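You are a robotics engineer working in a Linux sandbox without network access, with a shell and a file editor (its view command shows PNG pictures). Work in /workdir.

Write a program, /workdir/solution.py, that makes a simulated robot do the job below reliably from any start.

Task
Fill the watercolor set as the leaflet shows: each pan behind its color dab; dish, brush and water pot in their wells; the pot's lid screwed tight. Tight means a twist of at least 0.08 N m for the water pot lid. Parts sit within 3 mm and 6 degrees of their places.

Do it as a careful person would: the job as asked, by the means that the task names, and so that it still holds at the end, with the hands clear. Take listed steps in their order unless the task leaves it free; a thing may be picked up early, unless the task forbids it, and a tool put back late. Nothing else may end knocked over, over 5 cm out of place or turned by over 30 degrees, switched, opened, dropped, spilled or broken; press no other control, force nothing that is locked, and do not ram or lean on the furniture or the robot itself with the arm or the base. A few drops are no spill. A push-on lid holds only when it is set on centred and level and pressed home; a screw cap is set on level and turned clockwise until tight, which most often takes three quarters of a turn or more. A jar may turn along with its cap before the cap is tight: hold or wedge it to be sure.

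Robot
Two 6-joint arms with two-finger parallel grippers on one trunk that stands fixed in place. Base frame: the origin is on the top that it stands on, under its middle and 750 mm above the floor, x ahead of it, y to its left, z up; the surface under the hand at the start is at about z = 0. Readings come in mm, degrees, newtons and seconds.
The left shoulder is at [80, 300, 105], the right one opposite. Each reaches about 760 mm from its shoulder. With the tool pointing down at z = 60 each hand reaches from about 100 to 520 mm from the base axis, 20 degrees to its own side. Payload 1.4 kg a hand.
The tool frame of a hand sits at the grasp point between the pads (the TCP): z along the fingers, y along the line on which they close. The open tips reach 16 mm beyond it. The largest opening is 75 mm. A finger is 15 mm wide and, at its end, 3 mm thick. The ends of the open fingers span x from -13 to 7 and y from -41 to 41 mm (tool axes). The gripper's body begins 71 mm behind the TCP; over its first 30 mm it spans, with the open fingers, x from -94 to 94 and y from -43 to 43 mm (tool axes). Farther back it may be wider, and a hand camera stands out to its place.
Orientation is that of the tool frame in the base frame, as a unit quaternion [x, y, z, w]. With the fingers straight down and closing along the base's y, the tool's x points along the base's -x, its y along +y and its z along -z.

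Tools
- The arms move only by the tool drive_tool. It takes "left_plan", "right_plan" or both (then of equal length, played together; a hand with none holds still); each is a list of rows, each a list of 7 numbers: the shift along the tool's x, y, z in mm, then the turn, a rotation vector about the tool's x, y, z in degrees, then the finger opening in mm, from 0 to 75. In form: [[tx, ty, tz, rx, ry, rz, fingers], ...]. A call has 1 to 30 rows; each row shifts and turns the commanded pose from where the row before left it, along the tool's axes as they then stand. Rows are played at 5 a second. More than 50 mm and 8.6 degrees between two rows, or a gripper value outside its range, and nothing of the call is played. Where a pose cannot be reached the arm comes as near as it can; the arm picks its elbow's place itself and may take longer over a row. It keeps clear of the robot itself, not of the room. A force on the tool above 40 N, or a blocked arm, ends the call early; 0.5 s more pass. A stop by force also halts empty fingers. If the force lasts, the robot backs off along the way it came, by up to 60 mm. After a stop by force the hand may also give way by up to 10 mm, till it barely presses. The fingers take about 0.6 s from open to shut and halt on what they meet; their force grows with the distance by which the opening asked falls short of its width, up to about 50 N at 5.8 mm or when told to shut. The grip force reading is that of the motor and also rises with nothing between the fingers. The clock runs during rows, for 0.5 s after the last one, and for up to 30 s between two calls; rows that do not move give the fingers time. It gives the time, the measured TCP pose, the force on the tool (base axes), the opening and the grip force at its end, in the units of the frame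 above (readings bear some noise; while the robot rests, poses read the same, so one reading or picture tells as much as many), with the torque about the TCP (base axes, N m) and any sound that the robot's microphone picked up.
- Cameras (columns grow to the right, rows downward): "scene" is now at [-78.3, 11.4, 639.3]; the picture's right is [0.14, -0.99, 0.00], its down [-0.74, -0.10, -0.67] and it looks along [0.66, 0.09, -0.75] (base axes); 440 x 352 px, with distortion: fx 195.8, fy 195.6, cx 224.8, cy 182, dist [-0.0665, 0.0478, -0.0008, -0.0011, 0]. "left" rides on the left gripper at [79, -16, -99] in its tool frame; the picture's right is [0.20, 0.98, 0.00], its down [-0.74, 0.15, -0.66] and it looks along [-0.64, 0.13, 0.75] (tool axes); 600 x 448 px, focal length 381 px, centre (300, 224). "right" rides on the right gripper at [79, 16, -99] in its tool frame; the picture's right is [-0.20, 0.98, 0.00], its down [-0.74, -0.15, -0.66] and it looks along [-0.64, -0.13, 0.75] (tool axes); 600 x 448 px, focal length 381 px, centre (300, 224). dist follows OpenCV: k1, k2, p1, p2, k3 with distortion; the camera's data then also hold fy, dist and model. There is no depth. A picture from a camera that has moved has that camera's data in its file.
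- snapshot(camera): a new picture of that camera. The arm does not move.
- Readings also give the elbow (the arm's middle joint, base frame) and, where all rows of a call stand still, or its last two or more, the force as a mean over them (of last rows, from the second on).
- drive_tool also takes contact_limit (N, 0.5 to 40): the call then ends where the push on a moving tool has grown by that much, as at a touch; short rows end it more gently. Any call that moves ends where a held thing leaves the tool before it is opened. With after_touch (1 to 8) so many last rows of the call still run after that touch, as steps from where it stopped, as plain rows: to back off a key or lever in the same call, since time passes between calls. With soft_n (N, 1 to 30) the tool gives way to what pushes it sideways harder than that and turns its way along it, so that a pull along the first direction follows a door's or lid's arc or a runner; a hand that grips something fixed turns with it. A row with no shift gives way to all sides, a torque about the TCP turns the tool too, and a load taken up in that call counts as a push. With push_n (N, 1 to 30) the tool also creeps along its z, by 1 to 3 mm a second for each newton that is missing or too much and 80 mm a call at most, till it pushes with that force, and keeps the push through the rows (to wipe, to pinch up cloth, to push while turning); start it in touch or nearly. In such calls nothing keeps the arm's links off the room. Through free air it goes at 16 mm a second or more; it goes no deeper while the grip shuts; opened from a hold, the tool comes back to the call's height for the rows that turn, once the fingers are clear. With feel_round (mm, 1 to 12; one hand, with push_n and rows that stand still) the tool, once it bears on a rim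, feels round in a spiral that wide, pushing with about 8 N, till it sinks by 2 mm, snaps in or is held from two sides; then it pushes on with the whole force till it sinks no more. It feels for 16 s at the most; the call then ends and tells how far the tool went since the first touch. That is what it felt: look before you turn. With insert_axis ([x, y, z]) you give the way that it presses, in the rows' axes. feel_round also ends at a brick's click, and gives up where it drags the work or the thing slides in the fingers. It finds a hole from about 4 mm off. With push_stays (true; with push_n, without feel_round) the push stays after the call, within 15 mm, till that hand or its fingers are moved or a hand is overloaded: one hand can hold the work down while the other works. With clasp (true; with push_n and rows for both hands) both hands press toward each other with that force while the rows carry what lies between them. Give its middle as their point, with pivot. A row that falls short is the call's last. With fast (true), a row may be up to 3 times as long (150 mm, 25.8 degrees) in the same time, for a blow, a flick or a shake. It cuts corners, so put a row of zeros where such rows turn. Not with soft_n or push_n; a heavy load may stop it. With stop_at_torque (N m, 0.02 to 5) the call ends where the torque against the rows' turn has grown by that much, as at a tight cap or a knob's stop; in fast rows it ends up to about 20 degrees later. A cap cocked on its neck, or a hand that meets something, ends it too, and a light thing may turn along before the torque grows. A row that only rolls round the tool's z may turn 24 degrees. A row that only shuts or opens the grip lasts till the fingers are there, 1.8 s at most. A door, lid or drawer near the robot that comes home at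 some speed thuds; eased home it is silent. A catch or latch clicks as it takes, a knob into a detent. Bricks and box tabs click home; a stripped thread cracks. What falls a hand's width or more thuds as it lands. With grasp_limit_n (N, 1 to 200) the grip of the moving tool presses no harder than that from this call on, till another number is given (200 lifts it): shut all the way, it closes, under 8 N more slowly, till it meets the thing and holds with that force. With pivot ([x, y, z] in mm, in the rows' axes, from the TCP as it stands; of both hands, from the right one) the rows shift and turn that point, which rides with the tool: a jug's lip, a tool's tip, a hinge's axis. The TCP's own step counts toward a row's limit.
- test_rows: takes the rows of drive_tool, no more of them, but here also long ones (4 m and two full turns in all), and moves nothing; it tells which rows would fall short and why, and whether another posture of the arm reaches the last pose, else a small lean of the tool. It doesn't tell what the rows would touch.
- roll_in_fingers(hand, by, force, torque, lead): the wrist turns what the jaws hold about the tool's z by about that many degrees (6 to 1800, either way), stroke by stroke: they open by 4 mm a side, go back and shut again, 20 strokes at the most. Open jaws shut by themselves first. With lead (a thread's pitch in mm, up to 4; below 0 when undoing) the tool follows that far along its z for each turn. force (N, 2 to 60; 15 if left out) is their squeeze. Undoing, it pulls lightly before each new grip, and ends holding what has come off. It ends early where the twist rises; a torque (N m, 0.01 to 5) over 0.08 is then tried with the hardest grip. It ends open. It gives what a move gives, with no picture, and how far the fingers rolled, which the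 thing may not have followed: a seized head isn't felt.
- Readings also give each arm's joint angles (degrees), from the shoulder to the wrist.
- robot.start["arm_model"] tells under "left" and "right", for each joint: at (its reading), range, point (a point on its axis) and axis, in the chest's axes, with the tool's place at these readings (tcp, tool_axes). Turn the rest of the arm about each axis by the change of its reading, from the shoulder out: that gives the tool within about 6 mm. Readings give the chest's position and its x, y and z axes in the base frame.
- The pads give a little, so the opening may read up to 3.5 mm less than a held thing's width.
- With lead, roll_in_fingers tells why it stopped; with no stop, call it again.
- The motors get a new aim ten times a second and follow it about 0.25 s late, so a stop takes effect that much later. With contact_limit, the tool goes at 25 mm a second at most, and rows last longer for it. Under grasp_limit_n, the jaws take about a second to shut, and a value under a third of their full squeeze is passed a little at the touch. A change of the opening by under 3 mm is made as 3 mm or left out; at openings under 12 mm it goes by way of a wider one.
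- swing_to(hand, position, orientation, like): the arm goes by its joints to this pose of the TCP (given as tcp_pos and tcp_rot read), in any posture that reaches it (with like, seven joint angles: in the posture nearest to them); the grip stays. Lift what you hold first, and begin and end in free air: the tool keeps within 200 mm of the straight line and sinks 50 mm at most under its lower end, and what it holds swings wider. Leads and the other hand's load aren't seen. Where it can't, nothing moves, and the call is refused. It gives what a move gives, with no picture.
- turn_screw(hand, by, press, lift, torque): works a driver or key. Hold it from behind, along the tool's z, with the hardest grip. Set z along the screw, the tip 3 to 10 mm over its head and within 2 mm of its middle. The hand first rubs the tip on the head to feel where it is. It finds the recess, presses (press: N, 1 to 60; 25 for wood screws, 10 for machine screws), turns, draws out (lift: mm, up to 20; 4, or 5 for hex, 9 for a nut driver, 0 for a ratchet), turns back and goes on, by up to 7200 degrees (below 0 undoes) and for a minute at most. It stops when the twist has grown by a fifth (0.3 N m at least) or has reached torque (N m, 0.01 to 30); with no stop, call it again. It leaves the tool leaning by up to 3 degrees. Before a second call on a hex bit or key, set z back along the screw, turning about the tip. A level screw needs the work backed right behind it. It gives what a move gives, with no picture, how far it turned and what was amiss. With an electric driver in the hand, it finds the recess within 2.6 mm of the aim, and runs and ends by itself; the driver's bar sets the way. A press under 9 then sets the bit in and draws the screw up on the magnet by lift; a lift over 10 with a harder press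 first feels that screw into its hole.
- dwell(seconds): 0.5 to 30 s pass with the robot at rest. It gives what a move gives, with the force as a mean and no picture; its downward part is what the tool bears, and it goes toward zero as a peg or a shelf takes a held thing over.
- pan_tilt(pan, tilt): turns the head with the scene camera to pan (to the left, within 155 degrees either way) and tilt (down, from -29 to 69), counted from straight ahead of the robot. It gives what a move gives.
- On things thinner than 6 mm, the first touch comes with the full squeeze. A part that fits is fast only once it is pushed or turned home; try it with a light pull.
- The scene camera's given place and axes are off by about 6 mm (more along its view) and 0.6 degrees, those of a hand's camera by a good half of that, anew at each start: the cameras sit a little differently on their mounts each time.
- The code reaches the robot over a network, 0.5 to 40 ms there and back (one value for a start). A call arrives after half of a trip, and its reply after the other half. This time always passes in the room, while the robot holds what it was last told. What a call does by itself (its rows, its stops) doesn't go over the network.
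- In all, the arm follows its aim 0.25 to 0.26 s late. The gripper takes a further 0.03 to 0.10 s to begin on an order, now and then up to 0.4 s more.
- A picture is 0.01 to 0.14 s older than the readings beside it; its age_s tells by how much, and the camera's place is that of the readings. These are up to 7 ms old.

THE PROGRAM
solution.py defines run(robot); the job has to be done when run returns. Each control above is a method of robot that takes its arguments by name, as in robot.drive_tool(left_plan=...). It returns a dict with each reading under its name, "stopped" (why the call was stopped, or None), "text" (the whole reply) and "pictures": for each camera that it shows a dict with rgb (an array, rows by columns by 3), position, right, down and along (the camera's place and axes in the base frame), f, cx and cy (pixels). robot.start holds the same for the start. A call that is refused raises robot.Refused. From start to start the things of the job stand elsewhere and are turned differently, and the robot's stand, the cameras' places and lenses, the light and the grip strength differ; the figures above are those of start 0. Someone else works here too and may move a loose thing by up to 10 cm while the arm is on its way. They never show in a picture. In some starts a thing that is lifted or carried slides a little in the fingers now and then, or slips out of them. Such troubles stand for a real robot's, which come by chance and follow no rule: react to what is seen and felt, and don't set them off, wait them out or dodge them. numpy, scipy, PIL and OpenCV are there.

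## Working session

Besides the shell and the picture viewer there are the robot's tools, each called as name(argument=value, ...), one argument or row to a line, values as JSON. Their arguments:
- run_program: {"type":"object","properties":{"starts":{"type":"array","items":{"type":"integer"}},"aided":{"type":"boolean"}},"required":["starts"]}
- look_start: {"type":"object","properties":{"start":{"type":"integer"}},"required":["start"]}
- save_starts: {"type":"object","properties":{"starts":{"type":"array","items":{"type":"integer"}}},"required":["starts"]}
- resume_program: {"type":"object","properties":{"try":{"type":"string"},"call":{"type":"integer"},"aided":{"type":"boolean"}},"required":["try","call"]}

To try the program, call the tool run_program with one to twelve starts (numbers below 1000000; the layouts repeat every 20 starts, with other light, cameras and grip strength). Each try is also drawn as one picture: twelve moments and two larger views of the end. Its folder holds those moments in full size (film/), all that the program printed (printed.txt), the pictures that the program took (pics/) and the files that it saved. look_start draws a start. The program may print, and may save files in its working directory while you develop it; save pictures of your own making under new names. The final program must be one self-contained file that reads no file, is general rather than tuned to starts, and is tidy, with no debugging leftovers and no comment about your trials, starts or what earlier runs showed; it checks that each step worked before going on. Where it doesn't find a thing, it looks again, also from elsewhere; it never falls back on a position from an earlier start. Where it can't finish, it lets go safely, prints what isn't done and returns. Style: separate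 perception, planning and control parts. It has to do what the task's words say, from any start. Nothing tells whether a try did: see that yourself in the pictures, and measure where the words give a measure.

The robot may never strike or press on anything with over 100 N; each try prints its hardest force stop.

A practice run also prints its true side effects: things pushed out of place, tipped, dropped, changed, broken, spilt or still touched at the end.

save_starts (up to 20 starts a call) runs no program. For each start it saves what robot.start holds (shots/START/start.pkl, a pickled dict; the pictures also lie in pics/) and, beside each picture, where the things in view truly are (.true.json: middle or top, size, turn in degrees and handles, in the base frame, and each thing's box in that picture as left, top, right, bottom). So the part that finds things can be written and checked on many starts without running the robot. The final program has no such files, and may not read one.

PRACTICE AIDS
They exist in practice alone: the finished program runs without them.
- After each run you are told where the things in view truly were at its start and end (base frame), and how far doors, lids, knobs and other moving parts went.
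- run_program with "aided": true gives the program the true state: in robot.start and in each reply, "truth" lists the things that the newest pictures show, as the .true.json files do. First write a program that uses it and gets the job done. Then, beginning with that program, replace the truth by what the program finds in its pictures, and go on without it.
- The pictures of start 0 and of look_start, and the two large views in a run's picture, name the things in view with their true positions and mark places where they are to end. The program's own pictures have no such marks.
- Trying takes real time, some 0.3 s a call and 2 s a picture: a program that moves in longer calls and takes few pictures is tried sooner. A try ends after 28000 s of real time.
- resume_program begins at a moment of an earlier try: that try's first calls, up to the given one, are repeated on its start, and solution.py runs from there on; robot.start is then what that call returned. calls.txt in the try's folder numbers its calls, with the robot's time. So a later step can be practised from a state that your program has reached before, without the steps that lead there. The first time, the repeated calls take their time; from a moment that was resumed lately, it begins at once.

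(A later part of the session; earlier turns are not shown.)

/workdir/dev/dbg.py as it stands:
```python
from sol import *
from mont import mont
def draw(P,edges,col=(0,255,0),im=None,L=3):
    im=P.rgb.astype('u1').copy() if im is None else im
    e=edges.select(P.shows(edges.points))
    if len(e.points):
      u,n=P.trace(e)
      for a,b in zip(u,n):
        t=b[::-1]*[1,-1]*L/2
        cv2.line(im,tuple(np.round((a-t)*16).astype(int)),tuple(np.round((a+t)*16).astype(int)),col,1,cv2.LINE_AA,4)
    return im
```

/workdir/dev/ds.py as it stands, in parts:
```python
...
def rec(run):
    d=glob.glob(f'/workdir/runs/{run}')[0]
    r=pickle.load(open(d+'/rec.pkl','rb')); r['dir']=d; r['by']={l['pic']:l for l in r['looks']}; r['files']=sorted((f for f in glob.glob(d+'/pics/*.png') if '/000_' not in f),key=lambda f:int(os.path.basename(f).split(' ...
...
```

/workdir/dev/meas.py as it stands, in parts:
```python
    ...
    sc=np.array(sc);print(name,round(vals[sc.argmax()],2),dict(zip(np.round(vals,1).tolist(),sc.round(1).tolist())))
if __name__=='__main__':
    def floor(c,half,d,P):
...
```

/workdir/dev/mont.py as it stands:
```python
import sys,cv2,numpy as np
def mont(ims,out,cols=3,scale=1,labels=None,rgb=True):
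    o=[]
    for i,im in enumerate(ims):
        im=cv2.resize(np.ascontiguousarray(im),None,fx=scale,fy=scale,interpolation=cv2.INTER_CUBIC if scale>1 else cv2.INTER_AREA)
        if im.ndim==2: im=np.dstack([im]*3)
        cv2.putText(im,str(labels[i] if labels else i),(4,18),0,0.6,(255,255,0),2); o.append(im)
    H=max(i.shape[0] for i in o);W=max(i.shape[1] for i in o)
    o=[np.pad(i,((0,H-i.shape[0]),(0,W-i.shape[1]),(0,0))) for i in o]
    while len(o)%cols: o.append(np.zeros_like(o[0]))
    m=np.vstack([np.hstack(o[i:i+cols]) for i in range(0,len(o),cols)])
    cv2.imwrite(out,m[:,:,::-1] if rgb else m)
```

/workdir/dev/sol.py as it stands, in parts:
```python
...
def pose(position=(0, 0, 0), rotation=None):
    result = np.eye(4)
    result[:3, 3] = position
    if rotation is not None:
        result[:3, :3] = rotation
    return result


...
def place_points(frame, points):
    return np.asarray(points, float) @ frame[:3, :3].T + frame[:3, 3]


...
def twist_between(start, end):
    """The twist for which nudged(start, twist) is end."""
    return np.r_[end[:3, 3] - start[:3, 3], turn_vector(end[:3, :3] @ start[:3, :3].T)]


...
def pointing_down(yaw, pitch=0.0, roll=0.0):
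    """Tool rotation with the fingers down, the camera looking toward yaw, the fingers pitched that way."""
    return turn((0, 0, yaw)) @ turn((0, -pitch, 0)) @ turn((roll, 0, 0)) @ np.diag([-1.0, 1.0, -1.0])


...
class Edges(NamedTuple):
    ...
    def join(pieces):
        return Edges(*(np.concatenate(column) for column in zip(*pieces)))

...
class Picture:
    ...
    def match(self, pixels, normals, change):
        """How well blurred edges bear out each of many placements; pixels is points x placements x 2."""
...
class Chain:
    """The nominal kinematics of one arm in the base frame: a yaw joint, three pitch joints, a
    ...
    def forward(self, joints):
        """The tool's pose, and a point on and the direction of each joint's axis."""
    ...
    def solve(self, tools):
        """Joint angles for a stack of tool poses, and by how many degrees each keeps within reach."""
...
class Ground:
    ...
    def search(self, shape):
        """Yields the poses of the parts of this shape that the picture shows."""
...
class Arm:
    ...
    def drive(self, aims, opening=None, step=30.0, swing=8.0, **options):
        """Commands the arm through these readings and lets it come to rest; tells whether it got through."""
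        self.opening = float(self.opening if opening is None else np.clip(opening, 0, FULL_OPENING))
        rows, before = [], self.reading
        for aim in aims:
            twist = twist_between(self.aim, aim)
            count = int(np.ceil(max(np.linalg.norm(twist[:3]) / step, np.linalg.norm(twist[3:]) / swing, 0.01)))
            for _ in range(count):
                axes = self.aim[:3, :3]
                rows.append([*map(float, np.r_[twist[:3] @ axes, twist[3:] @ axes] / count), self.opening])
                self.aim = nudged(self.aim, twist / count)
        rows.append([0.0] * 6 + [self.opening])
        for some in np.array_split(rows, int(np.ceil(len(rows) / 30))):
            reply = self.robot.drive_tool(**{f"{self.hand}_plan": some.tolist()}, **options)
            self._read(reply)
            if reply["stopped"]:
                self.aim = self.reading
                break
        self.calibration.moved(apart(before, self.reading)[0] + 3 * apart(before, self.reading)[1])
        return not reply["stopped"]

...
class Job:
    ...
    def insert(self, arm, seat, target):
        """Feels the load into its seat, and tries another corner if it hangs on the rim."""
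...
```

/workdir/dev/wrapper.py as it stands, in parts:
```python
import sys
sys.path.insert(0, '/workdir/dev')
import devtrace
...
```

View /workdir/runs/011_start1/film.png

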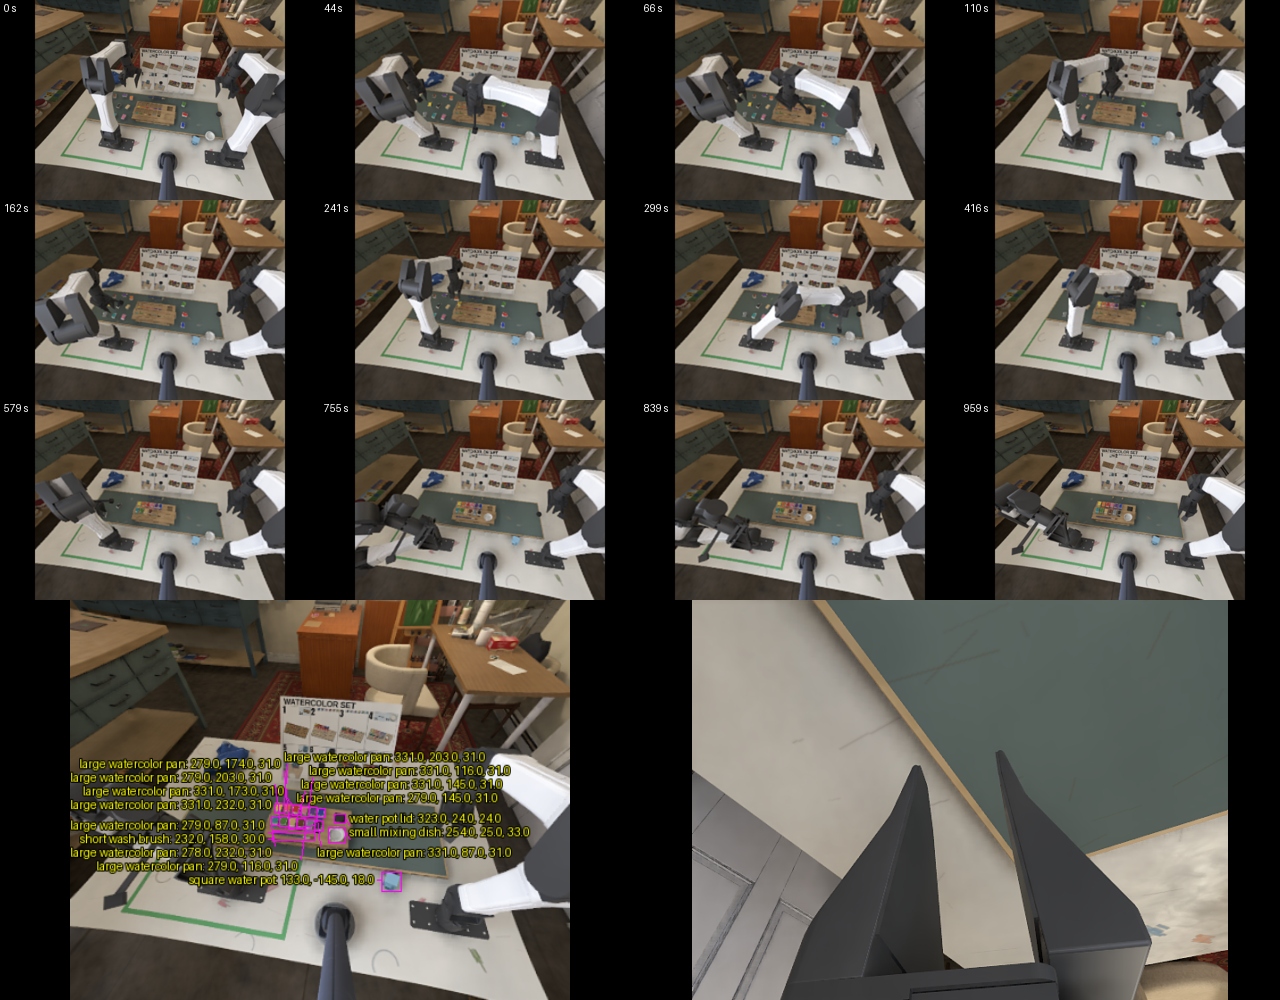

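```bash
cd /workdir/dev; cat > /tmp/a.py <<'E'
import sys; sys.path.insert(0,'/workdir/dev')
from ds import *
r=rec(sys.argv[1])
for n in map(int,sys.argv[2:]):
    c=r['calls'][n-1]; print('---',n,c[0],{k:(len(v) if isinstance(v,list) else v) for k,v in c[1].items()}, c[2].get('stopped'))
    print('\n'.join(l[:420] for l in c[2]['text'].split('\n') if not l.startswith(('left_f','right_f','left_w','right_w','left_g','right_g','chest','head','truth','t:')))[:1500])
E
cp /tmp/a.py txt.py; python3 txt.py 011_start1 407 409 418 425; python3 - <<'E'
import sys; sys.path.insert(0,'/workdir/dev')
from ds import *
import re,collections
C=collections.Counter()
for run in ['007_start0','011_start0','011_start1','011_start2']:
    for i,c in enumerate(rec(run)['calls']):
        if c[0]=='drive_tool':
            for l in c[2]['text'].split('\n'):
                if not re.match(r'^(left_|right_|chest|head|t:|truth)',l): C[re.sub(r'-?[\d.]+','#',l)[:260]]+=1
for k,v in C.most_common(30): print(v,k)
E
```

```text
--- 407 drive_tool {'left_plan': 20} None
left_tcp_pos: [127.1, 13.2, 86.6]
left_tcp_rot: [0.964, 0.225, 0.136, 0.047]
left_joint angles: [93.4, 7.7, 0.0, 109.1, 62.4, 106.5, -60.5]
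left_elbow: [56.9, 244.9, 367.1]
left hand out of reach, approached as far as the arm can: row 11 (row 11: the arm would meet the robot's body; short by 15.0 mm and 5.0 degrees)
right_tcp_pos: [290.6, -321.5, 130.1]
right_tcp_rot: [0.041, 0.999, 0.002, 0.024]
right_joint angles: [-5.4, -1.8, 0.0, 104.8, 74.2, 89.7, -0.7]
right_elbow: [71.0, -301.0, 369.0]
left joints allow a turn about the tool's z of: [40.0, 0.0]
--- 409 drive_tool {'left_plan': 2} None
left_tcp_pos: [128.2, 12.1, 84.6]
left_tcp_rot: [0.964, 0.223, 0.136, 0.047]
left_joint angles: [93.2, 7.8, 0.0, 109.5, 61.7, 106.5, -61.0]
left_elbow: [57.0, 243.9, 367.1]
left hand out of reach, approached as far as the arm can: row 1 (row 1: the arm would meet the robot's body; short by 5.0 mm and 1.0 degrees)
right_tcp_pos: [290.6, -321.5, 130.1]
right_tcp_rot: [0.041, 0.999, 0.002, 0.024]
right_joint angles: [-5.4, -1.8, 0.0, 104.8, 74.2, 89.7, -0.7]
right_elbow: [71.0, -301.0, 369.0]
left joints allow a turn about the tool's z of: [40.0, 0.0]
--- 418 drive_tool {'left_plan': 15} None
left_tcp_pos: [144.0, 69.6, 161.5]
left_tcp_rot: [0.662, 0.7, -0.247, 0.104]
left_mean force: [-0.14, 0.21, -0.31]
left_joint angles: [57.8, -15.9, 0.0, 111.6, 64.3, 65.6, -24.8]
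left_elbow: [32.1, 344.1, 359.1]
right_tcp_pos: [290.6, -321.5, 130.1]
right_tcp_rot: [0.041, 0.999, 0.002, 0.024]
right_mean force: [0.1, 0.38, -0.17]
right_joint angles: [-5.4, -1.8, 0.0, 104.8, 74.2, 89.7, -0.7]
right_elbow: [71.0, -301.0, 369.0]
left joints allow a turn about the tool's z of: [90.0, -150.0]
--- 425 drive_tool {'left_plan': 20} None
left_tcp_pos: [11.8, 256.4, 159.7]
left_tcp_rot: [0.338, 0.842, -0.396, 0.143]
left_joint angles: [79.5, -87.3, 0.0, 130.2, 87.8, 80.5, 40.1]
left_elbow: [16.0, 540.2, 118.0]
left hand out of reach, approached as far as the arm can: row 1 (row 1: joint 2, 4 at its end (1 is at the shoulder); short by 9.0 mm and 1.0 degrees)
right_tcp_pos: [290.6, -321.5, 130.1]
right_tcp_rot: [0.041, 0.999, 0.002, 0.024]
right_joint angles: [-5.4, -1.8, 0.0, 104.8, 74.2, 89.7, -0.7]
right_elbow: [71.0, -301.0, 369.0]
left joints allow a turn about the tool's z of: [10.0, 0.0]
1556 left joints allow a turn about the tool's z of: [#, #]
600 right joints allow a turn about the tool's z of: [#, #]
50 left hand out of reach, approached as far as the arm can: row # (row #: the arm would meet the robot's body; short by # mm and # degrees)
48 stops so far: #
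44 stops so far: #, the hardest at # N
33 left hand out of reach, approached as far as the arm can: row # (row #: joint # at its end (# is at the shoulder); short by # mm and # degrees)
9 left hand out of reach, approached as far as the arm can: row # (row #: joint #, # at its end (# is at the shoulder); short by # mm and # degrees)
2 stopped in row # (right hand): the torque grew by the amount asked; the commanded pose is now the measured one
1 right hand out of reach, approached as far as the arm can: row # (row #: joint # at its end (# is at the shoulder); short by # mm and # degrees)
1 right hand out of reach, approached as far as the arm can: row # (row #: the arm would meet the robot's body; short by # mm and # degrees)
1 stopped in row # (left hand): the arm was blocked (arm near the robot's body); the commanded pose is now the measured one
1 stopped in row # (left hand): the force on the tool passed its limit at # N (the readings are from after the stop); the commanded pose is now the measured one
```

```bash
cd /workdir/dev; cat > /tmp/b.py <<'E'
import sys; sys.path.insert(0,'/workdir/dev')
from ds import *
import re
np.set_printoptions(precision=0,suppress=True,linewidth=200)
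for run in ['007_start0','011_start0','011_start1','011_start2']:
    r=rec(run); last=None
    ch={h:Chain(r['start']['arm_model'][h],np.array(r['start']['chest position'])) for h in('left','right')}
    for i,c in enumerate(r['calls']):
        if c[0]=='drive_tool' and "robot's body" in c[2]['text']:
            h='left' if 'left_plan' in c[1] else 'right'
            q=np.array(c[2][h+'_joint angles'])[ch[h].used]
            if last is not None and np.abs(q-last).max()<4: continue
            last=q
            T,P,A=ch[h].forward(q)
            print(run,i+1,h,q,'elbow',P[2],'j4',P[3],'j5',P[4],'tcp',T[:3,3],'z',T[:3,2].round(2)*100,'cam',place_points(T,(79,0,-99)))
print(r['start']['arm_model']['left'])
E
python3 /tmp/b.py
```

```text
007_start0 1747 left [-24. -21. 129.  80.  91.  -8.] elbow [ -7. 270. 352.] j4 [222. 373. 332.] j5 [247. 384. 253.] tcp [146. 348. 101.] z [-14.  -5. -99.] cam [ 85. 332. 211.]
011_start1 407 left [ 93.   8. 109.  62. 106. -60.] elbow [ 57. 245. 367.] j4 [ 42.  -1. 310.] j5 [ 40. -41. 236.] tcp [127.  13.  87.] z [ 28.  -3. -96.] cam [167.  51. 201.]
011_start1 527 right [ 36. -19. 132.  67.  85. -11.] elbow [   5. -339.  354.] j4 [ 207. -194.  315.] j5 [ 240. -171.  241.] tcp [ 169. -214.   75.] z [  -5.    7. -100.] cam [ 120. -278.  172.]
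011_start2 294 left [ 88.  37.  66.  73. 104.  92.] elbow [ 66. 120. 315.] j4 [  75. -132.  319.] j5 [  77. -177.  248.] tcp [  72. -152.   74.] z [ 24.  -6. -97.] cam [ -28. -152.  152.]
011_start2 397 left [ 88.  14.  92.  66. 101.  71.] elbow [ 63. 216. 361.] j4 [ 73. -36. 350.] j5 [ 75. -84. 281.] tcp [ 64. -53. 105.] z [ 19. -12. -97.] cam [-30. -21. 184.]
011_start2 427 left [-24. -38. 132.  77.  89.  24.] elbow [-70. 243. 314.] j4 [159. 343. 353.] j5 [204. 363. 286.] tcp [162. 322. 110.] z [ 14.   4. -99.] cam [ 95. 260. 198.]
011_start2 477 left [ 78.  11. 112.  42. 112.  46.] elbow [ 75. 229. 364.] j4 [124.  -4. 280.] j5 [136. -60. 219.] tcp [161. -29.  40.] z [ 41. -16. -90.] cam [59. 23. 95.]
{'at': [-59.75, 21.73, 0.0, 80.33, 77.63, 90.53, -59.74], 'range': [[-148.0, 173.0], [-88.0, 118.0], [0.0, 0.0], [2.0, 175.0], [-88.0, 88.0], [2.0, 178.0], [-118.0, 118.0]], 'point': [[60.0, 300.0, -40.9], [70.1, 317.3, 0.0], [70.1, 317.3, 0.0], [119.3, 401.7, 245.3], [246.4, 619.5, 252.8], [266.5, 654.0, 179.0], [246.4, 620.2, 143.5]], 'axis': [[0.0, 0.0, -1.0], [-0.8638, 0.5038, 0.0], [0.0, 0.0, 0.0], [-0.8638, 0.5038, 0.0], [-0.8638, 0.5038, 0.0], [0.5038, 0.8638, 0.0054], [0.0053, -0.0093, 0.9999]], 'slides': [False, False, False, False, False, False, False], 'tcp': [201.7, 621.4, 12.7], 'tool_axes': [[-1.0, -0.0002, 0.0053], [-0.0001, 1.0, 0.0093], [-0.0053, 0.0093, -0.9999]]}
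```

```bash
cd /workdir; grep -n -E "FILL|PLAN|RECOVER|STOP|SOUND" runs/011_start2/log.txt | cut -c1-200
```

```text
32:[ 38    82s] FILL pan 1 of the back row
91:[ 70   144s] PLAN pan 1 of the back row: left w22.0 pan [ 18.9 333.1  19. ] y24 t0 ERR[-0.4  0.1  0. ] dy-0.2 tt0 tilt 0->0 rest None cpu 0.0
112:[ 89   176s] FILL pan 2 of the back row
113:[ 89   176s] PLAN pan 2 of the back row: left w32.0 pan [ 95.3 190.2  18.9] y14 t0 ERR[ 0.   0.2 -0.1] dy-0.5 tt0 tilt 0->0 rest None cpu 0.0
131:[107   210s] FILL pan 3 of the back row
132:[107   210s] PLAN pan 3 of the back row: left w32.0 pan [  15.2 -189.7   18.9] y1 t0 ERR[-0.1  0.3 -0.1] dy-0.3 tt0 tilt 0->0 rest None cpu 0.0
151:[126   238s] FILL pan 4 of the back row
152:[126   238s] PLAN pan 4 of the back row: left w32.0 pan [-64.9 189.9  18.9] y-9 t0 ERR[-0.2 -0.1 -0.1] dy-0.4 tt0 tilt 0->0 rest None cpu 0.0
171:[146   274s] FILL pan 5 of the back row
172:[146   274s] PLAN pan 5 of the back row: left w32.0 pan [ 94.9 255.3  19.3] y160 t0 ERR[-0.4  0.3  0.3] dy0.3 tt0 tilt 0->0 rest None cpu 0.0
190:[165   308s] FILL pan 6 of the back row
191:[165   308s] PLAN pan 6 of the back row: left w32.0 pan [ -57.1 -190.3   18.8] y130 t0 ERR[-0.4 -0.3 -0.2] dy0.3 tt0 tilt 0->0 rest None cpu 0.0
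209:[184   335s] FILL pan 1 of the front row
210:[184   335s] PLAN pan 1 of the front row: left w22.0 pan [-65.  255.3  19.4] y176 t0 ERR[-0.3  0.3  0.4] dy-0.0 tt0 tilt 0->0 rest None cpu 0.0
228:[201   358s] FILL pan 2 of the front row
229:[201   358s] PLAN pan 2 of the front row: left w32.0 pan [  95.5 -190.4   18.7] y-20 t0 ERR[ 0.2 -0.4 -0.3] dy-0.0 tt0 tilt 0->0 rest None cpu 0.0
247:[217   383s] FILL pan 3 of the front row
248:[217   383s] PLAN pan 3 of the front row: left w32.0 pan [ 15.5 190.4  18.8] y160 t0 ERR[ 0.2  0.4 -0.2] dy-0.0 tt0 tilt 0->0 rest None cpu 0.0
266:[237   421s] FILL pan 4 of the front row
267:[237   421s] PLAN pan 4 of the front row: left w32.0 pan [104.  330.7  19.3] y114 t0 ERR[-0.3  0.7  0.3] dy-0.3 tt0 tilt 10->10 rest None cpu 0.0
288:[255   450s] FILL pan 5 of the front row
289:[255   450s] PLAN pan 5 of the front row: left w32.0 pan [-64.6 320.2  18.7] y7 t0 tilt 0->0 rest None cpu 0.0
307:[274   488s] FILL pan 6 of the front row
308:[274   488s] PLAN pan 6 of the front row: left w32.0 pan [ 15.2 255.5  19.3] y-11 t0 ERR[-0.1  0.5  0.3] dy0.6 tt0 tilt 0->0 rest None cpu 0.0
326:[291   518s] FILL dish
327:[291   518s] PLAN dish: left w52.0 dish [-138.5 -307.9   13.9] y-174 t15 ERR[ 0.2  0.1 -0.1] dy0.0 tt15 tilt 15->0 rest None cpu 0.0
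334:[302   539s] RECOVER the fingers missed the dish
338:[304   540s] PLAN dish: left w52.0 dish [-139.  -307.7   14.5] y-174 t14 ERR[-0.3  0.3  0.5] dy0.0 tt15 tilt 14->0 rest None cpu 0.0
345:[315   560s] RECOVER the fingers missed the dish
349:[317   562s] PLAN dish: left w52.0 dish [-139.  -307.7   14.6] y-174 t14 ERR[-0.3  0.3  0.6] dy0.0 tt15 tilt 14->0 rest None cpu 0.0
356:[328   579s] RECOVER the fingers missed the dish
360:[330   582s] PLAN dish: left w52.0 dish [-138.5 -307.9   13.8] y-174 t15 ERR[ 0.2  0.1 -0.2] dy0.0 tt15 tilt 15->0 rest None cpu 0.0
367:[341   602s] RECOVER the fingers missed the dish
371:[343   604s] PLAN dish: left w52.0 dish [-138.5 -307.9   13.9] y-174 t14 ERR[ 0.2  0.1 -0.1] dy0.0 tt15 tilt 14->0 rest None cpu 0.0
378:[354   624s] RECOVER the fingers missed the dish
382:[356   626s] PLAN dish: left w52.0 dish [-138.9 -307.7   14.4] y-174 t14 ERR[-0.2  0.3  0.4] dy0.0 tt15 tilt 14->0 rest None cpu 0.0
389:[367   645s] RECOVER the fingers missed the dish
393:[369   647s] PLAN dish: left w52.0 dish [-138.5 -307.9   13.8] y-175 t15 ERR[ 0.2  0.1 -0.2] dy0.0 tt15 tilt 15->0 rest None cpu 0.0
400:[380   668s] RECOVER the fingers missed the dish
404:[382   669s] PLAN dish: left w52.0 dish [-138.9 -307.6   14.5] y-175 t14 ERR[-0.2  0.4  0.5] dy0.0 tt15 tilt 14->0 rest None cpu 0.0
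411:[393   687s] RECOVER the fingers missed the dish
412:[393   687s] FILL brush
416:[395   688s] PLAN brush: left w8.0 brush [124.5   0.6  22.9] y-90 t0 ERR[ 0.2  0.6 -0.1] dy-0.2 tt15 tilt 0->0 rest None cpu 0.0
419:[398   694s] RECOVER the brush is not as it was seen before
426:[405   708s] FILL water pot
427:[405   708s] PLAN water pot: right w36.0 water pot [  30.7 -423.8   33.3] y92 t0 ERR[-0.6  0.2  0.3] dy-0.4 tt0 tilt 10->10 rest None cpu 0.0
446:[425   754s] FILL lid
447:[425   754s] PLAN lid: left w33.0 lid [   7.  -279.3   18.6] y0 t0 ERR[-0.3  0.7  0.6] dy0.0 tt0 tilt 0->0 rest None cpu 0.0
449:[427   764s]    STOP drive_tool stopped in row 4 (left hand): the arm was blocked (arm near the robot's body); the commanded pose is now the measured one
451:[427   764s] RECOVER the arm was stopped on its way
452:[427   764s] PLAN lid: left w33.0 lid [   7.  -279.3   18.6] y0 t0 ERR[-0.3  0.7  0.6] dy0.0 tt0 tilt 0->0 rest None cpu 0.0
483:[459   808s] RECOVER the lid does not go in
516:[496   889s]    STOP drive_tool stopped in row 15 (left hand): the force on the tool passed its limit at 40 N (the readings are from after the stop); the commanded pose is now the me
518:[496   889s] RECOVER the arm was stopped on its way
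```

```bash
cd /workdir/dev; cat > cfg.py <<'E'
import sol, pickle, itertools
from sol import *
def main(robot):
    out=[]
    for hand in ('left','right'):
        s=robot.start; cur=pose(s[hand+'_tcp_pos'],Rotation.from_quat(s[hand+'_tcp_rot']).as_matrix())
        ch=Chain(s['arm_model'][hand],np.array(s['chest position'])); sd=1 if hand=='left' else -1
        combos=itertools.product(range(-200,301,50),(25,70,130),(-90,-45,0,45,90)) if hand=='left' else itertools.product(range(100,301,50),(25,70),(-90,-45,0,45,90))
        for y,z,yaw in combos:
            y=y*sd
            head=np.degrees(np.arctan2(y-300*sd,100))
            R=pointing_down(head+yaw)
            poses=[pose((260,y,z),R)]+[pose((260-12*k,y,z),R) for k in range(1,29)]
            rows=[]; a=cur
            for p in poses:
                tw=twist_between(a,p); rows.append([*map(float,np.r_[tw[:3]@a[:3,:3],tw[3:]@a[:3,:3]]),40.0]); a=p
            try: t=robot.test_rows(**{hand+'_plan':rows})['text']
            except robot.Refused as e: t='REF '+str(e)
            out.append((hand,y,z,yaw,poses,t))
    pickle.dump(out,open('probe.pkl','wb'))
    for o in out[::40]: print(o[:4],o[5][:600])
E
```

```text
(no output)
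```

run_program(
  starts=[2],
  aided=true,
)

```text
start 2: the program ran to its end; ended at 6 s after 215 calls; force stops 0; side effects: none; picture: runs/012_start2/film.png
truly, at the start (base frame, mm): large watercolor pan middle [339.0, 500.0, 19.0], turned 24.0 degrees; large watercolor pan middle [254.0, 503.0, 19.0], turned 114.0 degrees; large watercolor pan middle [250.0, -20.0, 19.0], turned -89.0 degrees; square water pot middle [266.0, -254.0, 33.0], turned 92.0 degrees; large watercolor pan middle [170.0, 360.0, 19.0], turned -99.0 degrees; large watercolor pan middle [330.0, 425.0, 19.0], turned -110.0 degrees; short wash brush middle [359.0, 170.0, 23.0], turned -90.0 degrees; large watercolor pan middle [178.0, -20.0, 19.0], turned -140.0 degrees; large watercolor pan middle [170.0, 425.0, 19.0], turned -94.0 degrees; large watercolor pan middle [170.0, 490.0, 19.0], turned -83.0 degrees; large watercolor pan middle [330.0, -20.0, 19.0], turned -110.0 degrees; large watercolor pan middle [250.0, 360.0, 19.0], turned -110.0 degrees; small mixing dish middle [97.0, -138.0, 14.0], turned 85.0 degrees; large watercolor pan middle [250.0, 425.0, 19.0], turned -102.0 degrees; large watercolor pan middle [330.0, 360.0, 19.0], turned -76.0 degrees; water pot lid middle [242.0, -110.0, 18.0], turned 173.0 degrees
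truly, at the end (base frame, mm): large watercolor pan middle [339.0, 500.0, 19.0], turned 24.0 degrees; large watercolor pan middle [254.0, 503.0, 19.0], turned 114.0 degrees; large watercolor pan middle [250.0, -20.0, 19.0], turned -89.0 degrees; square water pot middle [266.0, -254.0, 33.0], turned 92.0 degrees; large watercolor pan middle [170.0, 360.0, 19.0], turned -99.0 degrees; large watercolor pan middle [330.0, 425.0, 19.0], turned -110.0 degrees; short wash brush middle [359.0, 170.0, 23.0], turned -90.0 degrees; large watercolor pan middle [178.0, -20.0, 19.0], turned -140.0 degrees; large watercolor pan middle [170.0, 425.0, 19.0], turned -94.0 degrees; large watercolor pan middle [170.0, 490.0, 19.0], turned -83.0 degrees; large watercolor pan middle [330.0, -20.0, 19.0], turned -110.0 degrees; large watercolor pan middle [250.0, 360.0, 19.0], turned -110.0 degrees; small mixing dish middle [97.0, -138.0, 14.0], turned 85.0 degrees; large watercolor pan middle [250.0, 425.0, 19.0], turned -102.0 degrees; large watercolor pan middle [330.0, 360.0, 19.0], turned -76.0 degrees; water pot lid middle [242.0, -110.0, 18.0], turned 173.0 degrees
('left', -200, 25, -90) left hand would fall short: row 1, 2, 3, 4, 5, 6, 7, 8, 9, 10, 11, 12, 13, 14, 15, 16, 17, 18, 19, 20, 21, 22, 23, 24, 25, 26, 27, 28, 29 (row 1: joint 4 at its end (1 is at the shoulder); short by 31.0 mm and 6.0 degrees; no clear posture reaches the last pose from here)
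('left', -100, 130, -90) left hand would fall short: row 1, 2, 3, 25, 26, 27, 28, 29 (row 1: joint 4 at its end (1 is at the shoulder); short by 20.0 mm and 4.0 degrees; no clear posture reaches the last pose from here; it does with the tool turned by [-4.0, 15.0, 0.0] degrees about the base axes)
('left', 50, 70, -90) left hand would fall short: row 16, 17, 18, 19, 20, 21, 22, 23, 24, 25, 26, 27, 28, 29 (row 16: the arm would meet the robot's body; short by 6.0 mm and 0.0 degrees; no clear posture reaches the last pose from here; it does with the tool turned by [-6.0, -14.0, 0.0] degrees about the base axes)
('left', 200, 25, -90) left hand would fall short: row 9, 10, 11, 12, 13, 14, 15, 16, 17, 18, 19, 20, 21, 22, 23, 24, 25, 26, 27, 28, 29 (row 9: the arm would meet the robot's body; short by 4.0 mm and 0.0 degrees; another posture of the arm reaches the last pose)
('left', 300, 130, -90) left hand would fall short: row 10, 11, 12, 13, 14, 15, 16, 17, 18, 19, 20, 21, 22, 23, 24, 25, 26, 27, 28, 29 (row 10: joint 4 at its end (1 is at the shoulder); short by 14.0 mm and 0.0 degrees; another posture of the arm reaches the last pose)
('right', -250, 70, -90) right hand would fall short: row 9, 10, 11, 12, 13, 14, 15, 16, 17, 18, 19, 20, 21, 22, 23, 24, 25, 26, 27, 28, 29 (row 9: the arm would meet the robot's body; short by 12.0 mm and 0.0 degrees; no clear posture reaches the last pose from here)
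```

```bash
cd /workdir/dev; cat > pb.py <<'E'
from ds import *
import re
np.set_printoptions(precision=0,suppress=True,linewidth=200)
out=pickle.load(open('/workdir/runs/012_start2/probe.pkl','rb')); r=rec('012_start2')
ch={h:Chain(r['start']['arm_model'][h],np.array(r['start']['chest position'])) for h in('left','right')}
D=[]
for hand,y,z,yaw,poses,t in out:
    m=re.search(r'short: row ([\d, ]+)\(row (\d+): ([^;]*); short by ([\d.]+)',t)
    bad=set(map(int,m[1].replace(',',' ').split())) if m else set()
    q,room=ch[hand].solve(np.array(poses))
    first=None
    for k in range(29):
        ok=k+1 not in bad
        if ok: D.append((hand,poses[k],q[k],room[k],0))
        elif room[k]>1 and (k==0 or k not in bad): D.append((hand,poses[k],q[k],room[k],1)); first=first or k
    if __name__=='__main__' and first and z<100 and hand=='left':
        T,P,A=ch[hand].forward(q[first]); print(hand,y,z,yaw,'tcp',T[:3,3],'cam',place_points(T,(79,-16,-99)),'rear',place_points(T,(-100,0,-130)),'j4',P[3],'j5',P[4],'room',room[first].round(),(m[3][:12] if int(m[2])==first+1 else ''))
E
python3 pb.py | cut -c1-170
```

```text
left -200 25 90 tcp [ 116. -200.   25.] cam [  42. -231.  124.] rear [ 214. -180.  155.] j4 [ 159. -191.  265.] j5 [ 167. -230.  191.] room 3.0 
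left -150 25 -90 tcp [ 128. -150.   25.] cam [ 202. -117.  124.] rear [  30. -172.  155.] j4 [  85. -160.  265.] j5 [  87. -199.  191.] room 17.0 the arm woul
left -150 25 -45 tcp [ 188. -150.   25.] cam [217. -75. 124.] rear [ 134. -234.  155.] j4 [ 164. -187.  265.] j5 [ 173. -226.  191.] room 4.0 
left -150 25 0 tcp [ 152. -150.   25.] cam [119. -76. 124.] rear [ 174. -248.  155.] j4 [ 161. -193.  265.] j5 [ 169. -232.  191.] room 2.0 
left -150 25 45 tcp [ 104. -150.   25.] cam [  29. -121.  124.] rear [ 188. -204.  155.] j4 [ 141. -174.  265.] j5 [ 148. -213.  191.] room 12.0 
left -150 25 90 tcp [  80. -150.   25.] cam [   6. -183.  124.] rear [ 178. -128.  155.] j4 [ 123. -140.  265.] j5 [ 129. -180.  191.] room 20.0 the arm woul
left -150 70 -90 tcp [  68. -150.   70.] cam [ 142. -117.  169.] rear [ -30. -172.  200.] j4 [  25. -160.  310.] j5 [  22. -199.  236.] room 7.0 the arm woul
left -150 70 90 tcp [  68. -150.   70.] cam [  -6. -183.  169.] rear [ 166. -128.  200.] j4 [ 111. -140.  310.] j5 [ 115. -180.  236.] room 11.0 
left -100 25 -90 tcp [  20. -100.   25.] cam [ 93. -65. 124.] rear [ -77. -124.  155.] j4 [ -23. -111.  265.] j5 [ -31. -149.  191.] room 24.0 the arm woul
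left -100 25 -45 tcp [ -16. -100.   25.] cam [ 11. -24. 124.] rear [ -67. -186.  155.] j4 [ -39. -138.  265.] j5 [ -47. -176.  191.] room 20.0 the arm woul
left -100 25 0 tcp [  44. -100.   25.] cam [  9. -27. 124.] rear [  68. -197.  155.] j4 [  55. -143.  265.] j5 [  54. -182.  191.] room 21.0 the arm woul
left -100 25 90 tcp [  20. -100.   25.] cam [ -53. -135.  124.] rear [117. -76. 155.] j4 [ 63. -89. 265.] j5 [  63. -129.  191.] room 14.0 the arm woul
left -100 70 -90 tcp [ -28. -100.   70.] cam [ 45. -65. 169.] rear [-125. -124.  200.] j4 [ -71. -111.  310.] j5 [ -83. -148.  236.] room 13.0 the arm woul
left -100 70 -45 tcp [ -40. -100.   70.] cam [-13. -24. 169.] rear [ -91. -186.  200.] j4 [ -63. -138.  310.] j5 [ -73. -176.  236.] room 8.0 the arm woul
left -100 70 0 tcp [  32. -100.   70.] cam [ -3. -27. 169.] rear [  56. -197.  200.] j4 [  43. -143.  310.] j5 [  41. -182.  236.] room 11.0 
left -50 25 -90 tcp [128. -50.  25.] cam [200. -13. 124.] rear [ 32. -77. 155.] j4 [ 86. -62. 265.] j5 [  88. -102.  191.] room 31.0 the arm woul
left -50 25 -45 tcp [ 80. -50.  25.] cam [104.  27. 124.] rear [  31. -137.  155.] j4 [ 59. -88. 265.] j5 [  58. -128.  191.] room 28.0 the arm woul
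left -50 25 0 tcp [ 44. -50.  25.] cam [  7.  22. 124.] rear [  71. -146.  155.] j4 [ 56. -92. 265.] j5 [  56. -132.  191.] room 28.0 the arm woul
left -50 25 45 tcp [ 92. -50.  25.] cam [ 15. -26. 124.] rear [179. -99. 155.] j4 [130. -71. 265.] j5 [ 138. -110.  191.] room 29.0 the arm woul
left -50 25 90 tcp [ 68. -50.  25.] cam [ -4. -87. 124.] rear [164. -23. 155.] j4 [110. -38. 265.] j5 [116. -77. 191.] room 21.0 the arm woul
left -50 70 -90 tcp [104. -50.  70.] cam [176. -13. 169.] rear [  8. -77. 200.] j4 [ 62. -62. 310.] j5 [  62. -102.  236.] room 21.0 the arm woul
left -50 70 -45 tcp [ 56. -50.  70.] cam [ 80.  27. 169.] rear [   7. -137.  200.] j4 [ 35. -88. 310.] j5 [  32. -128.  236.] room 19.0 the arm woul
left -50 70 0 tcp [ 20. -50.  70.] cam [-17.  22. 169.] rear [  47. -146.  200.] j4 [ 32. -92. 310.] j5 [  29. -132.  236.] room 18.0 the arm woul
left -50 70 45 tcp [ 68. -50.  70.] cam [ -9. -26. 169.] rear [155. -99. 200.] j4 [106. -71. 310.] j5 [ 111. -111.  236.] room 20.0 the arm woul
left -50 70 90 tcp [ 44. -50.  70.] cam [-28. -87. 169.] rear [140. -23. 200.] j4 [ 86. -38. 310.] j5 [ 89. -77. 236.] room 17.0 the arm woul
left 0 25 -90 tcp [128.   0.  25.] cam [198.  40. 124.] rear [ 33. -32. 155.] j4 [ 86. -14. 265.] j5 [ 90. -53. 191.] room 34.0 the arm woul
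left 0 25 -45 tcp [104.   0.  25.] cam [125.  78. 124.] rear [ 59. -89. 155.] j4 [ 84. -39. 265.] j5 [ 87. -79. 191.] room 33.0 the arm woul
left 0 25 0 tcp [92.  0. 25.] cam [ 52.  70. 124.] rear [124. -95. 155.] j4 [106. -42. 265.] j5 [111. -81. 191.] room 32.0 the arm woul
left 0 25 45 tcp [92.  0. 25.] cam [ 14.  21. 124.] rear [181. -45. 155.] j4 [131. -20. 265.] j5 [140. -58. 191.] room 33.0 the arm woul
left 0 25 90 tcp [56.  0. 25.] cam [-14. -40. 124.] rear [151.  32. 155.] j4 [ 98.  14. 265.] j5 [103. -25. 191.] room 17.0 the arm woul
left 0 70 -90 tcp [104.   0.  70.] cam [174.  40. 169.] rear [  9. -32. 200.] j4 [ 62. -14. 310.] j5 [ 63. -53. 236.] room 24.0 the arm woul
left 0 70 -45 tcp [80.  0. 70.] cam [101.  78. 169.] rear [ 35. -89. 200.] j4 [ 60. -39. 310.] j5 [ 60. -79. 236.] room 23.0 the arm woul
left 0 70 0 tcp [68.  0. 70.] cam [ 28.  70. 169.] rear [100. -95. 200.] j4 [ 82. -42. 310.] j5 [ 84. -81. 236.] room 23.0 the arm woul
left 0 70 45 tcp [80.  0. 70.] cam [  2.  21. 169.] rear [169. -45. 200.] j4 [119. -20. 310.] j5 [127. -59. 236.] room 24.0 the arm woul
left 0 70 90 tcp [20.  0. 70.] cam [-50. -40. 169.] rear [115.  32. 200.] j4 [ 62.  14. 310.] j5 [ 62. -26. 236.] room 10.0 the arm woul
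left 50 25 -90 tcp [104.  50.  25.] cam [171.  94. 124.] rear [ 11.  13. 155.] j4 [ 63.  34. 265.] j5 [ 64.  -6. 191.] room 36.0 the arm woul
left 50 25 -45 tcp [116.  50.  25.] cam [132. 129. 124.] rear [ 77. -42. 155.] j4 [ 99.  10. 265.] j5 [104. -30. 191.] room 35.0 the arm woul
left 50 25 0 tcp [80. 50. 25.] cam [ 36. 117. 124.] rear [117. -43. 155.] j4 [ 96.   9. 265.] j5 [101. -30. 191.] room 35.0 the arm woul
left 50 25 45 tcp [68. 50. 25.] cam [-11.  66. 124.] rear [160.  11. 155.] j4 [108.  33. 265.] j5 [115.  -6. 191.] room 36.0 the arm woul
left 50 25 90 tcp [92. 50. 25.] cam [ 25.   6. 124.] rear [185.  87. 155.] j4 [133.  66. 265.] j5 [145.  29. 191.] room 24.0 the arm woul
left 50 70 -90 tcp [80. 50. 70.] cam [147.  94. 169.] rear [-13.  13. 200.] j4 [ 39.  34. 310.] j5 [ 36.  -6. 236.] room 25.0 the arm woul
left 50 70 -45 tcp [92. 50. 70.] cam [108. 129. 169.] rear [ 53. -42. 200.] j4 [ 75.  10. 310.] j5 [ 77. -30. 236.] room 25.0 the arm woul
left 50 70 0 tcp [56. 50. 70.] cam [ 12. 117. 169.] rear [ 93. -43. 200.] j4 [ 72.   9. 310.] j5 [ 74. -30. 236.] room 25.0 the arm woul
left 50 70 45 tcp [44. 50. 70.] cam [-35.  66. 169.] rear [136.  11. 200.] j4 [ 84.  33. 310.] j5 [ 88.  -7. 236.] room 25.0 the arm woul
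left 50 70 90 tcp [68. 50. 70.] cam [  1.   6. 169.] rear [161.  87. 200.] j4 [109.  66. 310.] j5 [117.  28. 236.] room 18.0 the arm woul
left 100 25 -90 tcp [ 80. 100.  25.] cam [143. 150. 124.] rear [ -9.  55. 155.] j4 [ 41.  80. 265.] j5 [ 37.  41. 191.] room 28.0 the arm woul
left 100 25 -45 tcp [ 92. 100.  25.] cam [102. 180. 124.] rear [ 60.   5. 155.] j4 [ 78.  58. 265.] j5 [ 81.  19. 191.] room 33.0 the arm woul
left 100 25 0 tcp [ 56. 100.  25.] cam [  6. 164. 124.] rear [101.  11. 155.] j4 [ 76.  61. 265.] j5 [ 78.  21. 191.] room 32.0 the arm woul
left 100 25 45 tcp [ 20. 100.  25.] cam [-60. 110. 124.] rear [115.  68. 155.] j4 [ 62.  86. 265.] j5 [ 62.  47. 191.] room 26.0 the arm woul
left 100 70 -90 tcp [ 56. 100.  70.] cam [119. 150. 169.] rear [-33.  55. 200.] j4 [ 17.  80. 310.] j5 [  9.  42. 236.] room 24.0 the arm woul
left 100 70 -45 tcp [ 44. 100.  70.] cam [ 54. 180. 169.] rear [ 12.   5. 200.] j4 [ 30.  58. 310.] j5 [ 25.  19. 236.] room 25.0 the arm woul
left 100 70 0 tcp [ 20. 100.  70.] cam [-30. 164. 169.] rear [ 65.  11. 200.] j4 [ 40.  61. 310.] j5 [ 36.  21. 236.] room 25.0 the arm woul
left 100 70 45 tcp [-28. 100.  70.] cam [-108.  110.  169.] rear [ 67.  68. 200.] j4 [ 14.  86. 310.] j5 [  5.  47. 236.] room 24.0 the arm woul
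left 150 25 -90 tcp [116. 150.  25.] cam [173. 207. 124.] rear [ 33.  95. 155.] j4 [ 79. 126. 265.] j5 [ 84.  86. 191.] room 16.0 the arm woul
left 150 25 -45 tcp [ 92. 150.  25.] cam [ 92. 231. 124.] rear [ 72.  52. 155.] j4 [ 83. 107. 265.] j5 [ 88.  68. 191.] room 21.0 the arm woul
left 150 25 0 tcp [-40. 150.  25.] cam [-97. 207. 124.] rear [ 15.  67. 155.] j4 [-16. 113. 265.] j5 [-30.  77. 191.] room 23.0 the arm woul
left 150 25 45 tcp [ 80. 150.  25.] cam [ -1. 150. 124.] rear [178. 130. 155.] j4 [123. 141. 265.] j5 [138. 105. 191.] room 15.0 the arm woul
left 150 25 90 tcp [116. 150.  25.] cam [ 59.  93. 124.] rear [199. 205. 155.] j4 [153. 174. 265.] j5 [176. 143. 191.] room 12.0 the arm woul
left 150 70 -90 tcp [ 80. 150.  70.] cam [137. 207. 169.] rear [ -3.  95. 200.] j4 [ 43. 126. 310.] j5 [ 40.  86. 236.] room 16.0 the arm woul
left 150 70 -45 tcp [ -4. 150.  70.] cam [ -4. 231. 169.] rear [-24.  52. 200.] j4 [-13. 107. 310.] j5 [-27.  70. 236.] room 24.0 the arm woul
left 150 70 45 tcp [ 68. 150.  70.] cam [-13. 150. 169.] rear [166. 130. 200.] j4 [111. 141. 310.] j5 [123. 104. 236.] room 14.0 the arm woul
left 150 70 90 tcp [ 80. 150.  70.] cam [ 23.  93. 169.] rear [163. 205. 200.] j4 [117. 174. 310.] j5 [133. 138. 236.] room 7.0 the arm woul
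left 200 25 -90 tcp [164. 200.  25.] cam [209. 267. 124.] rear [ 93. 129. 155.] j4 [133. 169. 265.] j5 [152. 134. 191.] room 10.0 the arm woul
left 200 25 -45 tcp [140. 200.  25.] cam [124. 279. 124.] rear [140. 100. 155.] j4 [140. 156. 265.] j5 [159. 121. 191.] room 14.0 the arm woul
left 200 25 0 tcp [188. 200.  25.] cam [121. 245. 124.] rear [259. 129. 155.] j4 [219. 169. 265.] j5 [250. 144. 191.] room 24.0 the arm woul
left 200 25 45 tcp [116. 200.  25.] cam [ 37. 184. 124.] rear [216. 200. 155.] j4 [160. 200. 265.] j5 [188. 172. 191.] room 8.0 the arm woul
left 200 25 90 tcp [140. 200.  25.] cam [ 95. 133. 124.] rear [211. 271. 155.] j4 [171. 231. 265.] j5 [205. 210. 191.] room 5.0 the arm woul
left 200 70 -90 tcp [128. 200.  70.] cam [173. 267. 169.] rear [ 57. 129. 200.] j4 [ 97. 169. 310.] j5 [108. 131. 236.] room 7.0 the arm woul
left 200 70 -45 tcp [128. 200.  70.] cam [112. 279. 169.] rear [128. 100. 200.] j4 [128. 156. 310.] j5 [145. 120. 236.] room 12.0 the arm woul
left 200 70 0 tcp [ 80. 200.  70.] cam [ 13. 245. 169.] rear [151. 129. 200.] j4 [111. 169. 310.] j5 [125. 132. 236.] room 8.0 the arm woul
left 200 70 45 tcp [116. 200.  70.] cam [ 37. 184. 169.] rear [216. 200. 200.] j4 [160. 200. 310.] j5 [188. 172. 236.] room 8.0 the arm woul
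left 200 70 90 tcp [128. 200.  70.] cam [ 83. 133. 169.] rear [199. 271. 200.] j4 [159. 231. 310.] j5 [192. 209. 236.] room 3.0 the arm woul
left 250 25 -90 tcp [176. 250.  25.] cam [197. 328. 124.] rear [131. 161. 155.] j4 [156. 211. 265.] j5 [185. 184. 191.] room 5.0 the arm woul
left 250 25 -45 tcp [164. 250.  25.] cam [124. 320. 124.] rear [196. 155. 155.] j4 [178. 208. 265.] j5 [209. 184. 191.] room 10.0 the arm woul
left 250 25 0 tcp [212. 250.  25.] cam [134. 271. 124.] rear [301. 205. 155.] j4 [251. 230. 265.] j5 [288. 217. 191.] room 23.0 the arm woul
left 250 25 45 tcp [140. 250.  25.] cam [ 70. 210. 124.] rear [235. 282. 155.] j4 [182. 264. 265.] j5 [220. 253. 191.] room 4.0 the arm woul
left 250 25 90 tcp [176. 250.  25.] cam [155. 172. 124.] rear [221. 339. 155.] j4 [196. 289. 265.] j5 [235. 286. 191.] room 7.0 the arm woul
left 250 70 -90 tcp [164. 250.  70.] cam [185. 328. 169.] rear [119. 161. 200.] j4 [144. 211. 310.] j5 [171. 182. 236.] room 3.0 the arm woul
left 250 70 -45 tcp [140. 250.  70.] cam [100. 320. 169.] rear [172. 155. 200.] j4 [154. 208. 310.] j5 [182. 181. 236.] room 5.0 the arm woul
left 250 70 0 tcp [188. 250.  70.] cam [110. 271. 169.] rear [277. 205. 200.] j4 [227. 230. 310.] j5 [264. 215. 236.] room 18.0 the arm woul
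left 250 70 45 tcp [140. 250.  70.] cam [ 70. 210. 169.] rear [235. 282. 200.] j4 [182. 264. 310.] j5 [220. 253. 236.] room 4.0 the arm woul
left 250 70 90 tcp [164. 250.  70.] cam [143. 172. 169.] rear [209. 339. 200.] j4 [184. 289. 310.] j5 [223. 286. 236.] room 4.0 the arm woul
left 300 25 -90 tcp [176. 300.  25.] cam [160. 379. 124.] rear [176. 200. 155.] j4 [176. 256. 265.] j5 [213. 242. 191.] room 4.0 the arm woul
left 300 25 -45 tcp [176. 300.  25.] cam [109. 345. 124.] rear [247. 229. 155.] j4 [207. 269. 265.] j5 [246. 261. 191.] room 10.0 the arm woul
left 300 25 0 tcp [212. 300.  25.] cam [133. 284. 124.] rear [312. 300. 155.] j4 [256. 300. 265.] j5 [296. 300. 191.] room 22.0 the arm woul
left 300 25 45 tcp [152. 300.  25.] cam [107. 233. 124.] rear [223. 371. 155.] j4 [183. 331. 265.] j5 [221. 341. 191.] room 4.0 the arm woul
left 300 25 90 tcp [188. 300.  25.] cam [204. 221. 124.] rear [188. 400. 155.] j4 [188. 344. 265.] j5 [225. 357. 191.] room 6.0 the arm woul
left 300 70 -90 tcp [176. 300.  70.] cam [160. 379. 169.] rear [176. 200. 200.] j4 [176. 256. 310.] j5 [213. 242. 236.] room 4.0 the arm woul
left 300 70 -45 tcp [152. 300.  70.] cam [ 85. 345. 169.] rear [223. 229. 200.] j4 [183. 269. 310.] j5 [221. 259. 236.] room 4.0 the arm woul
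left 300 70 0 tcp [188. 300.  70.] cam [109. 284. 169.] rear [288. 300. 200.] j4 [232. 300. 310.] j5 [272. 300. 236.] room 16.0 the arm woul
left 300 70 45 tcp [152. 300.  70.] cam [107. 233. 169.] rear [223. 371. 200.] j4 [183. 331. 310.] j5 [221. 341. 236.] room 4.0 the arm woul
left 300 70 90 tcp [176. 300.  70.] cam [192. 221. 169.] rear [176. 400. 200.] j4 [176. 344. 310.] j5 [213. 358. 236.] room 4.0 the arm woul
```

```bash
cd /workdir/dev; cat > pb2.py <<'E'
from pb import *
from scipy.optimize import differential_evolution
D=[d for d in D if d[3]>1]
T=np.array([d[1] for d in D]); bad=np.array([d[4] for d in D])>0
sd=np.array([1 if d[0]=='left' else -1 for d in D])
print(len(D),bad.sum())
def dist(v,T=T,sd=sd):
    x0,R,H,r,h,rc,rr,rw,rh=v
    pts=np.array([(85,0,-105),(-80,0,-85),(-44,0,-175),(-10,0,-100)]); rad=np.array([rc,rr,rw,rh])
    P=pts@T[:,:3,:3].transpose(0,2,1)+T[:,None,:3,3]
    def cap(x,y,R,H): return np.sqrt((P[...,0]-x)**2+(P[...,1]-y)**2+(P[...,2]-H).clip(0)**2)-R-rad
    return np.min([cap(x0,0,R,H),cap(60,300,r,h),cap(60,-300,r,h)],axis=0).min(axis=1)
def loss(v):
    d=dist(v); return (np.minimum(d[bad].clip(0),40)**1.5).sum()*3+(np.minimum((-d[~bad]).clip(0),40)**1.5).sum()
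res=differential_evolution(loss,[(-120,20),(20,150),(0,400),(20,70),(50,300),(10,50),(10,50),(20,70),(20,70)],seed=1,maxiter=120,popsize=12,tol=1e-4)
print(res.x,res.fun); d=dist(res.x)
print('bad',np.percentile(d[bad],[0,10,50,90,97,100])); print('ok',np.percentile(d[~bad],[0,.1,1,3]))
for i in np.flatnonzero(bad&(d>8)): print(D[i][0],T[i][:3,3],T[i][:3,0]*100,d[i].round(),D[i][3].round())
E
python3 pb2.py
```

```text
2876 166
[-22.  38. 177.  70. 124.  10.  31.  70.  70.] 13568.718247373996
bad [-57. -27.  -7.  15.  20.  26.]
ok [-49. -37. -18.  -8.]
left [ 128. -150.   25.] [98. 22.  0.] 19.0 17.0
left [ 188. -150.   25.] [54. 84.  0.] 17.0 4.0
left [ 152. -150.   25.] [-22.  98.   0.] 26.0 2.0
left [ 104. -150.   25.] [-84.  54.   0.] 14.0 12.0
left [  80. -150.   25.] [-98. -22.   0.] 15.0 20.0
left [  68. -150.   70.] [98. 22.  0.] 15.0 7.0
left [  68. -150.   70.] [-98. -22.   0.] 20.0 11.0
left [128. -50.  25.] [96. 27.  0.] 18.0 31.0
left [104. -50.  70.] [96. 27.  0.] 16.0 21.0
left [ 80. -50. 130.] [96. 27.  0.] 10.0 8.0
left [92.  0. 25.] [-32.  95.   0.] 9.0 32.0
left [116.  50.  25.] [39. 92.  0.] 15.0 35.0
left [92. 50. 70.] [39. 92.  0.] 9.0 25.0
left [ 92. 100.  25.] [32. 95.  0.] 9.0 33.0
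left [ 56. 100.  25.] [-45.  89.   0.] 9.0 32.0
left [116. 150.  25.] [83. 55.  0.] 23.0 16.0
left [ 80. 150.  25.] [-98.  20.   0.] 15.0 15.0
left [116. 150.  25.] [-83. -55.   0.] 18.0 12.0
left [ 80. 150.  70.] [83. 55.  0.] 22.0 16.0
left [ 68. 150.  70.] [-98.  20.   0.] 20.0 14.0
left [ 80. 150.  70.] [-83. -55.   0.] 14.0 7.0
left [-28. 150. 130.] [20. 98.  0.] 14.0 10.0
left [ 32. 200. 130.] [-71.  71.   0.] 12.0 3.0
left [ 92. 200. 130.] [-100.    0.    0.] 11.0 2.0
right [  56. -100.   25.] [-45. -89.   0.] 9.0 32.0
right [  92. -100.   25.] [ 32. -95.   0.] 9.0 33.0
right [ 116. -150.   25.] [-83.  55.   0.] 18.0 12.0
right [  80. -150.   25.] [-98. -20.   0.] 15.0 15.0
right [ 104. -150.   25.] [ 83. -55.   0.] 20.0 16.0
right [  80. -150.   70.] [-83.  55.   0.] 14.0 7.0
right [  68. -150.   70.] [-98. -20.   0.] 20.0 14.0
right [ -64. -150.   70.] [-55. -83.   0.] 14.0 24.0
right [  80. -150.   70.] [ 83. -55.   0.] 22.0 16.0
```

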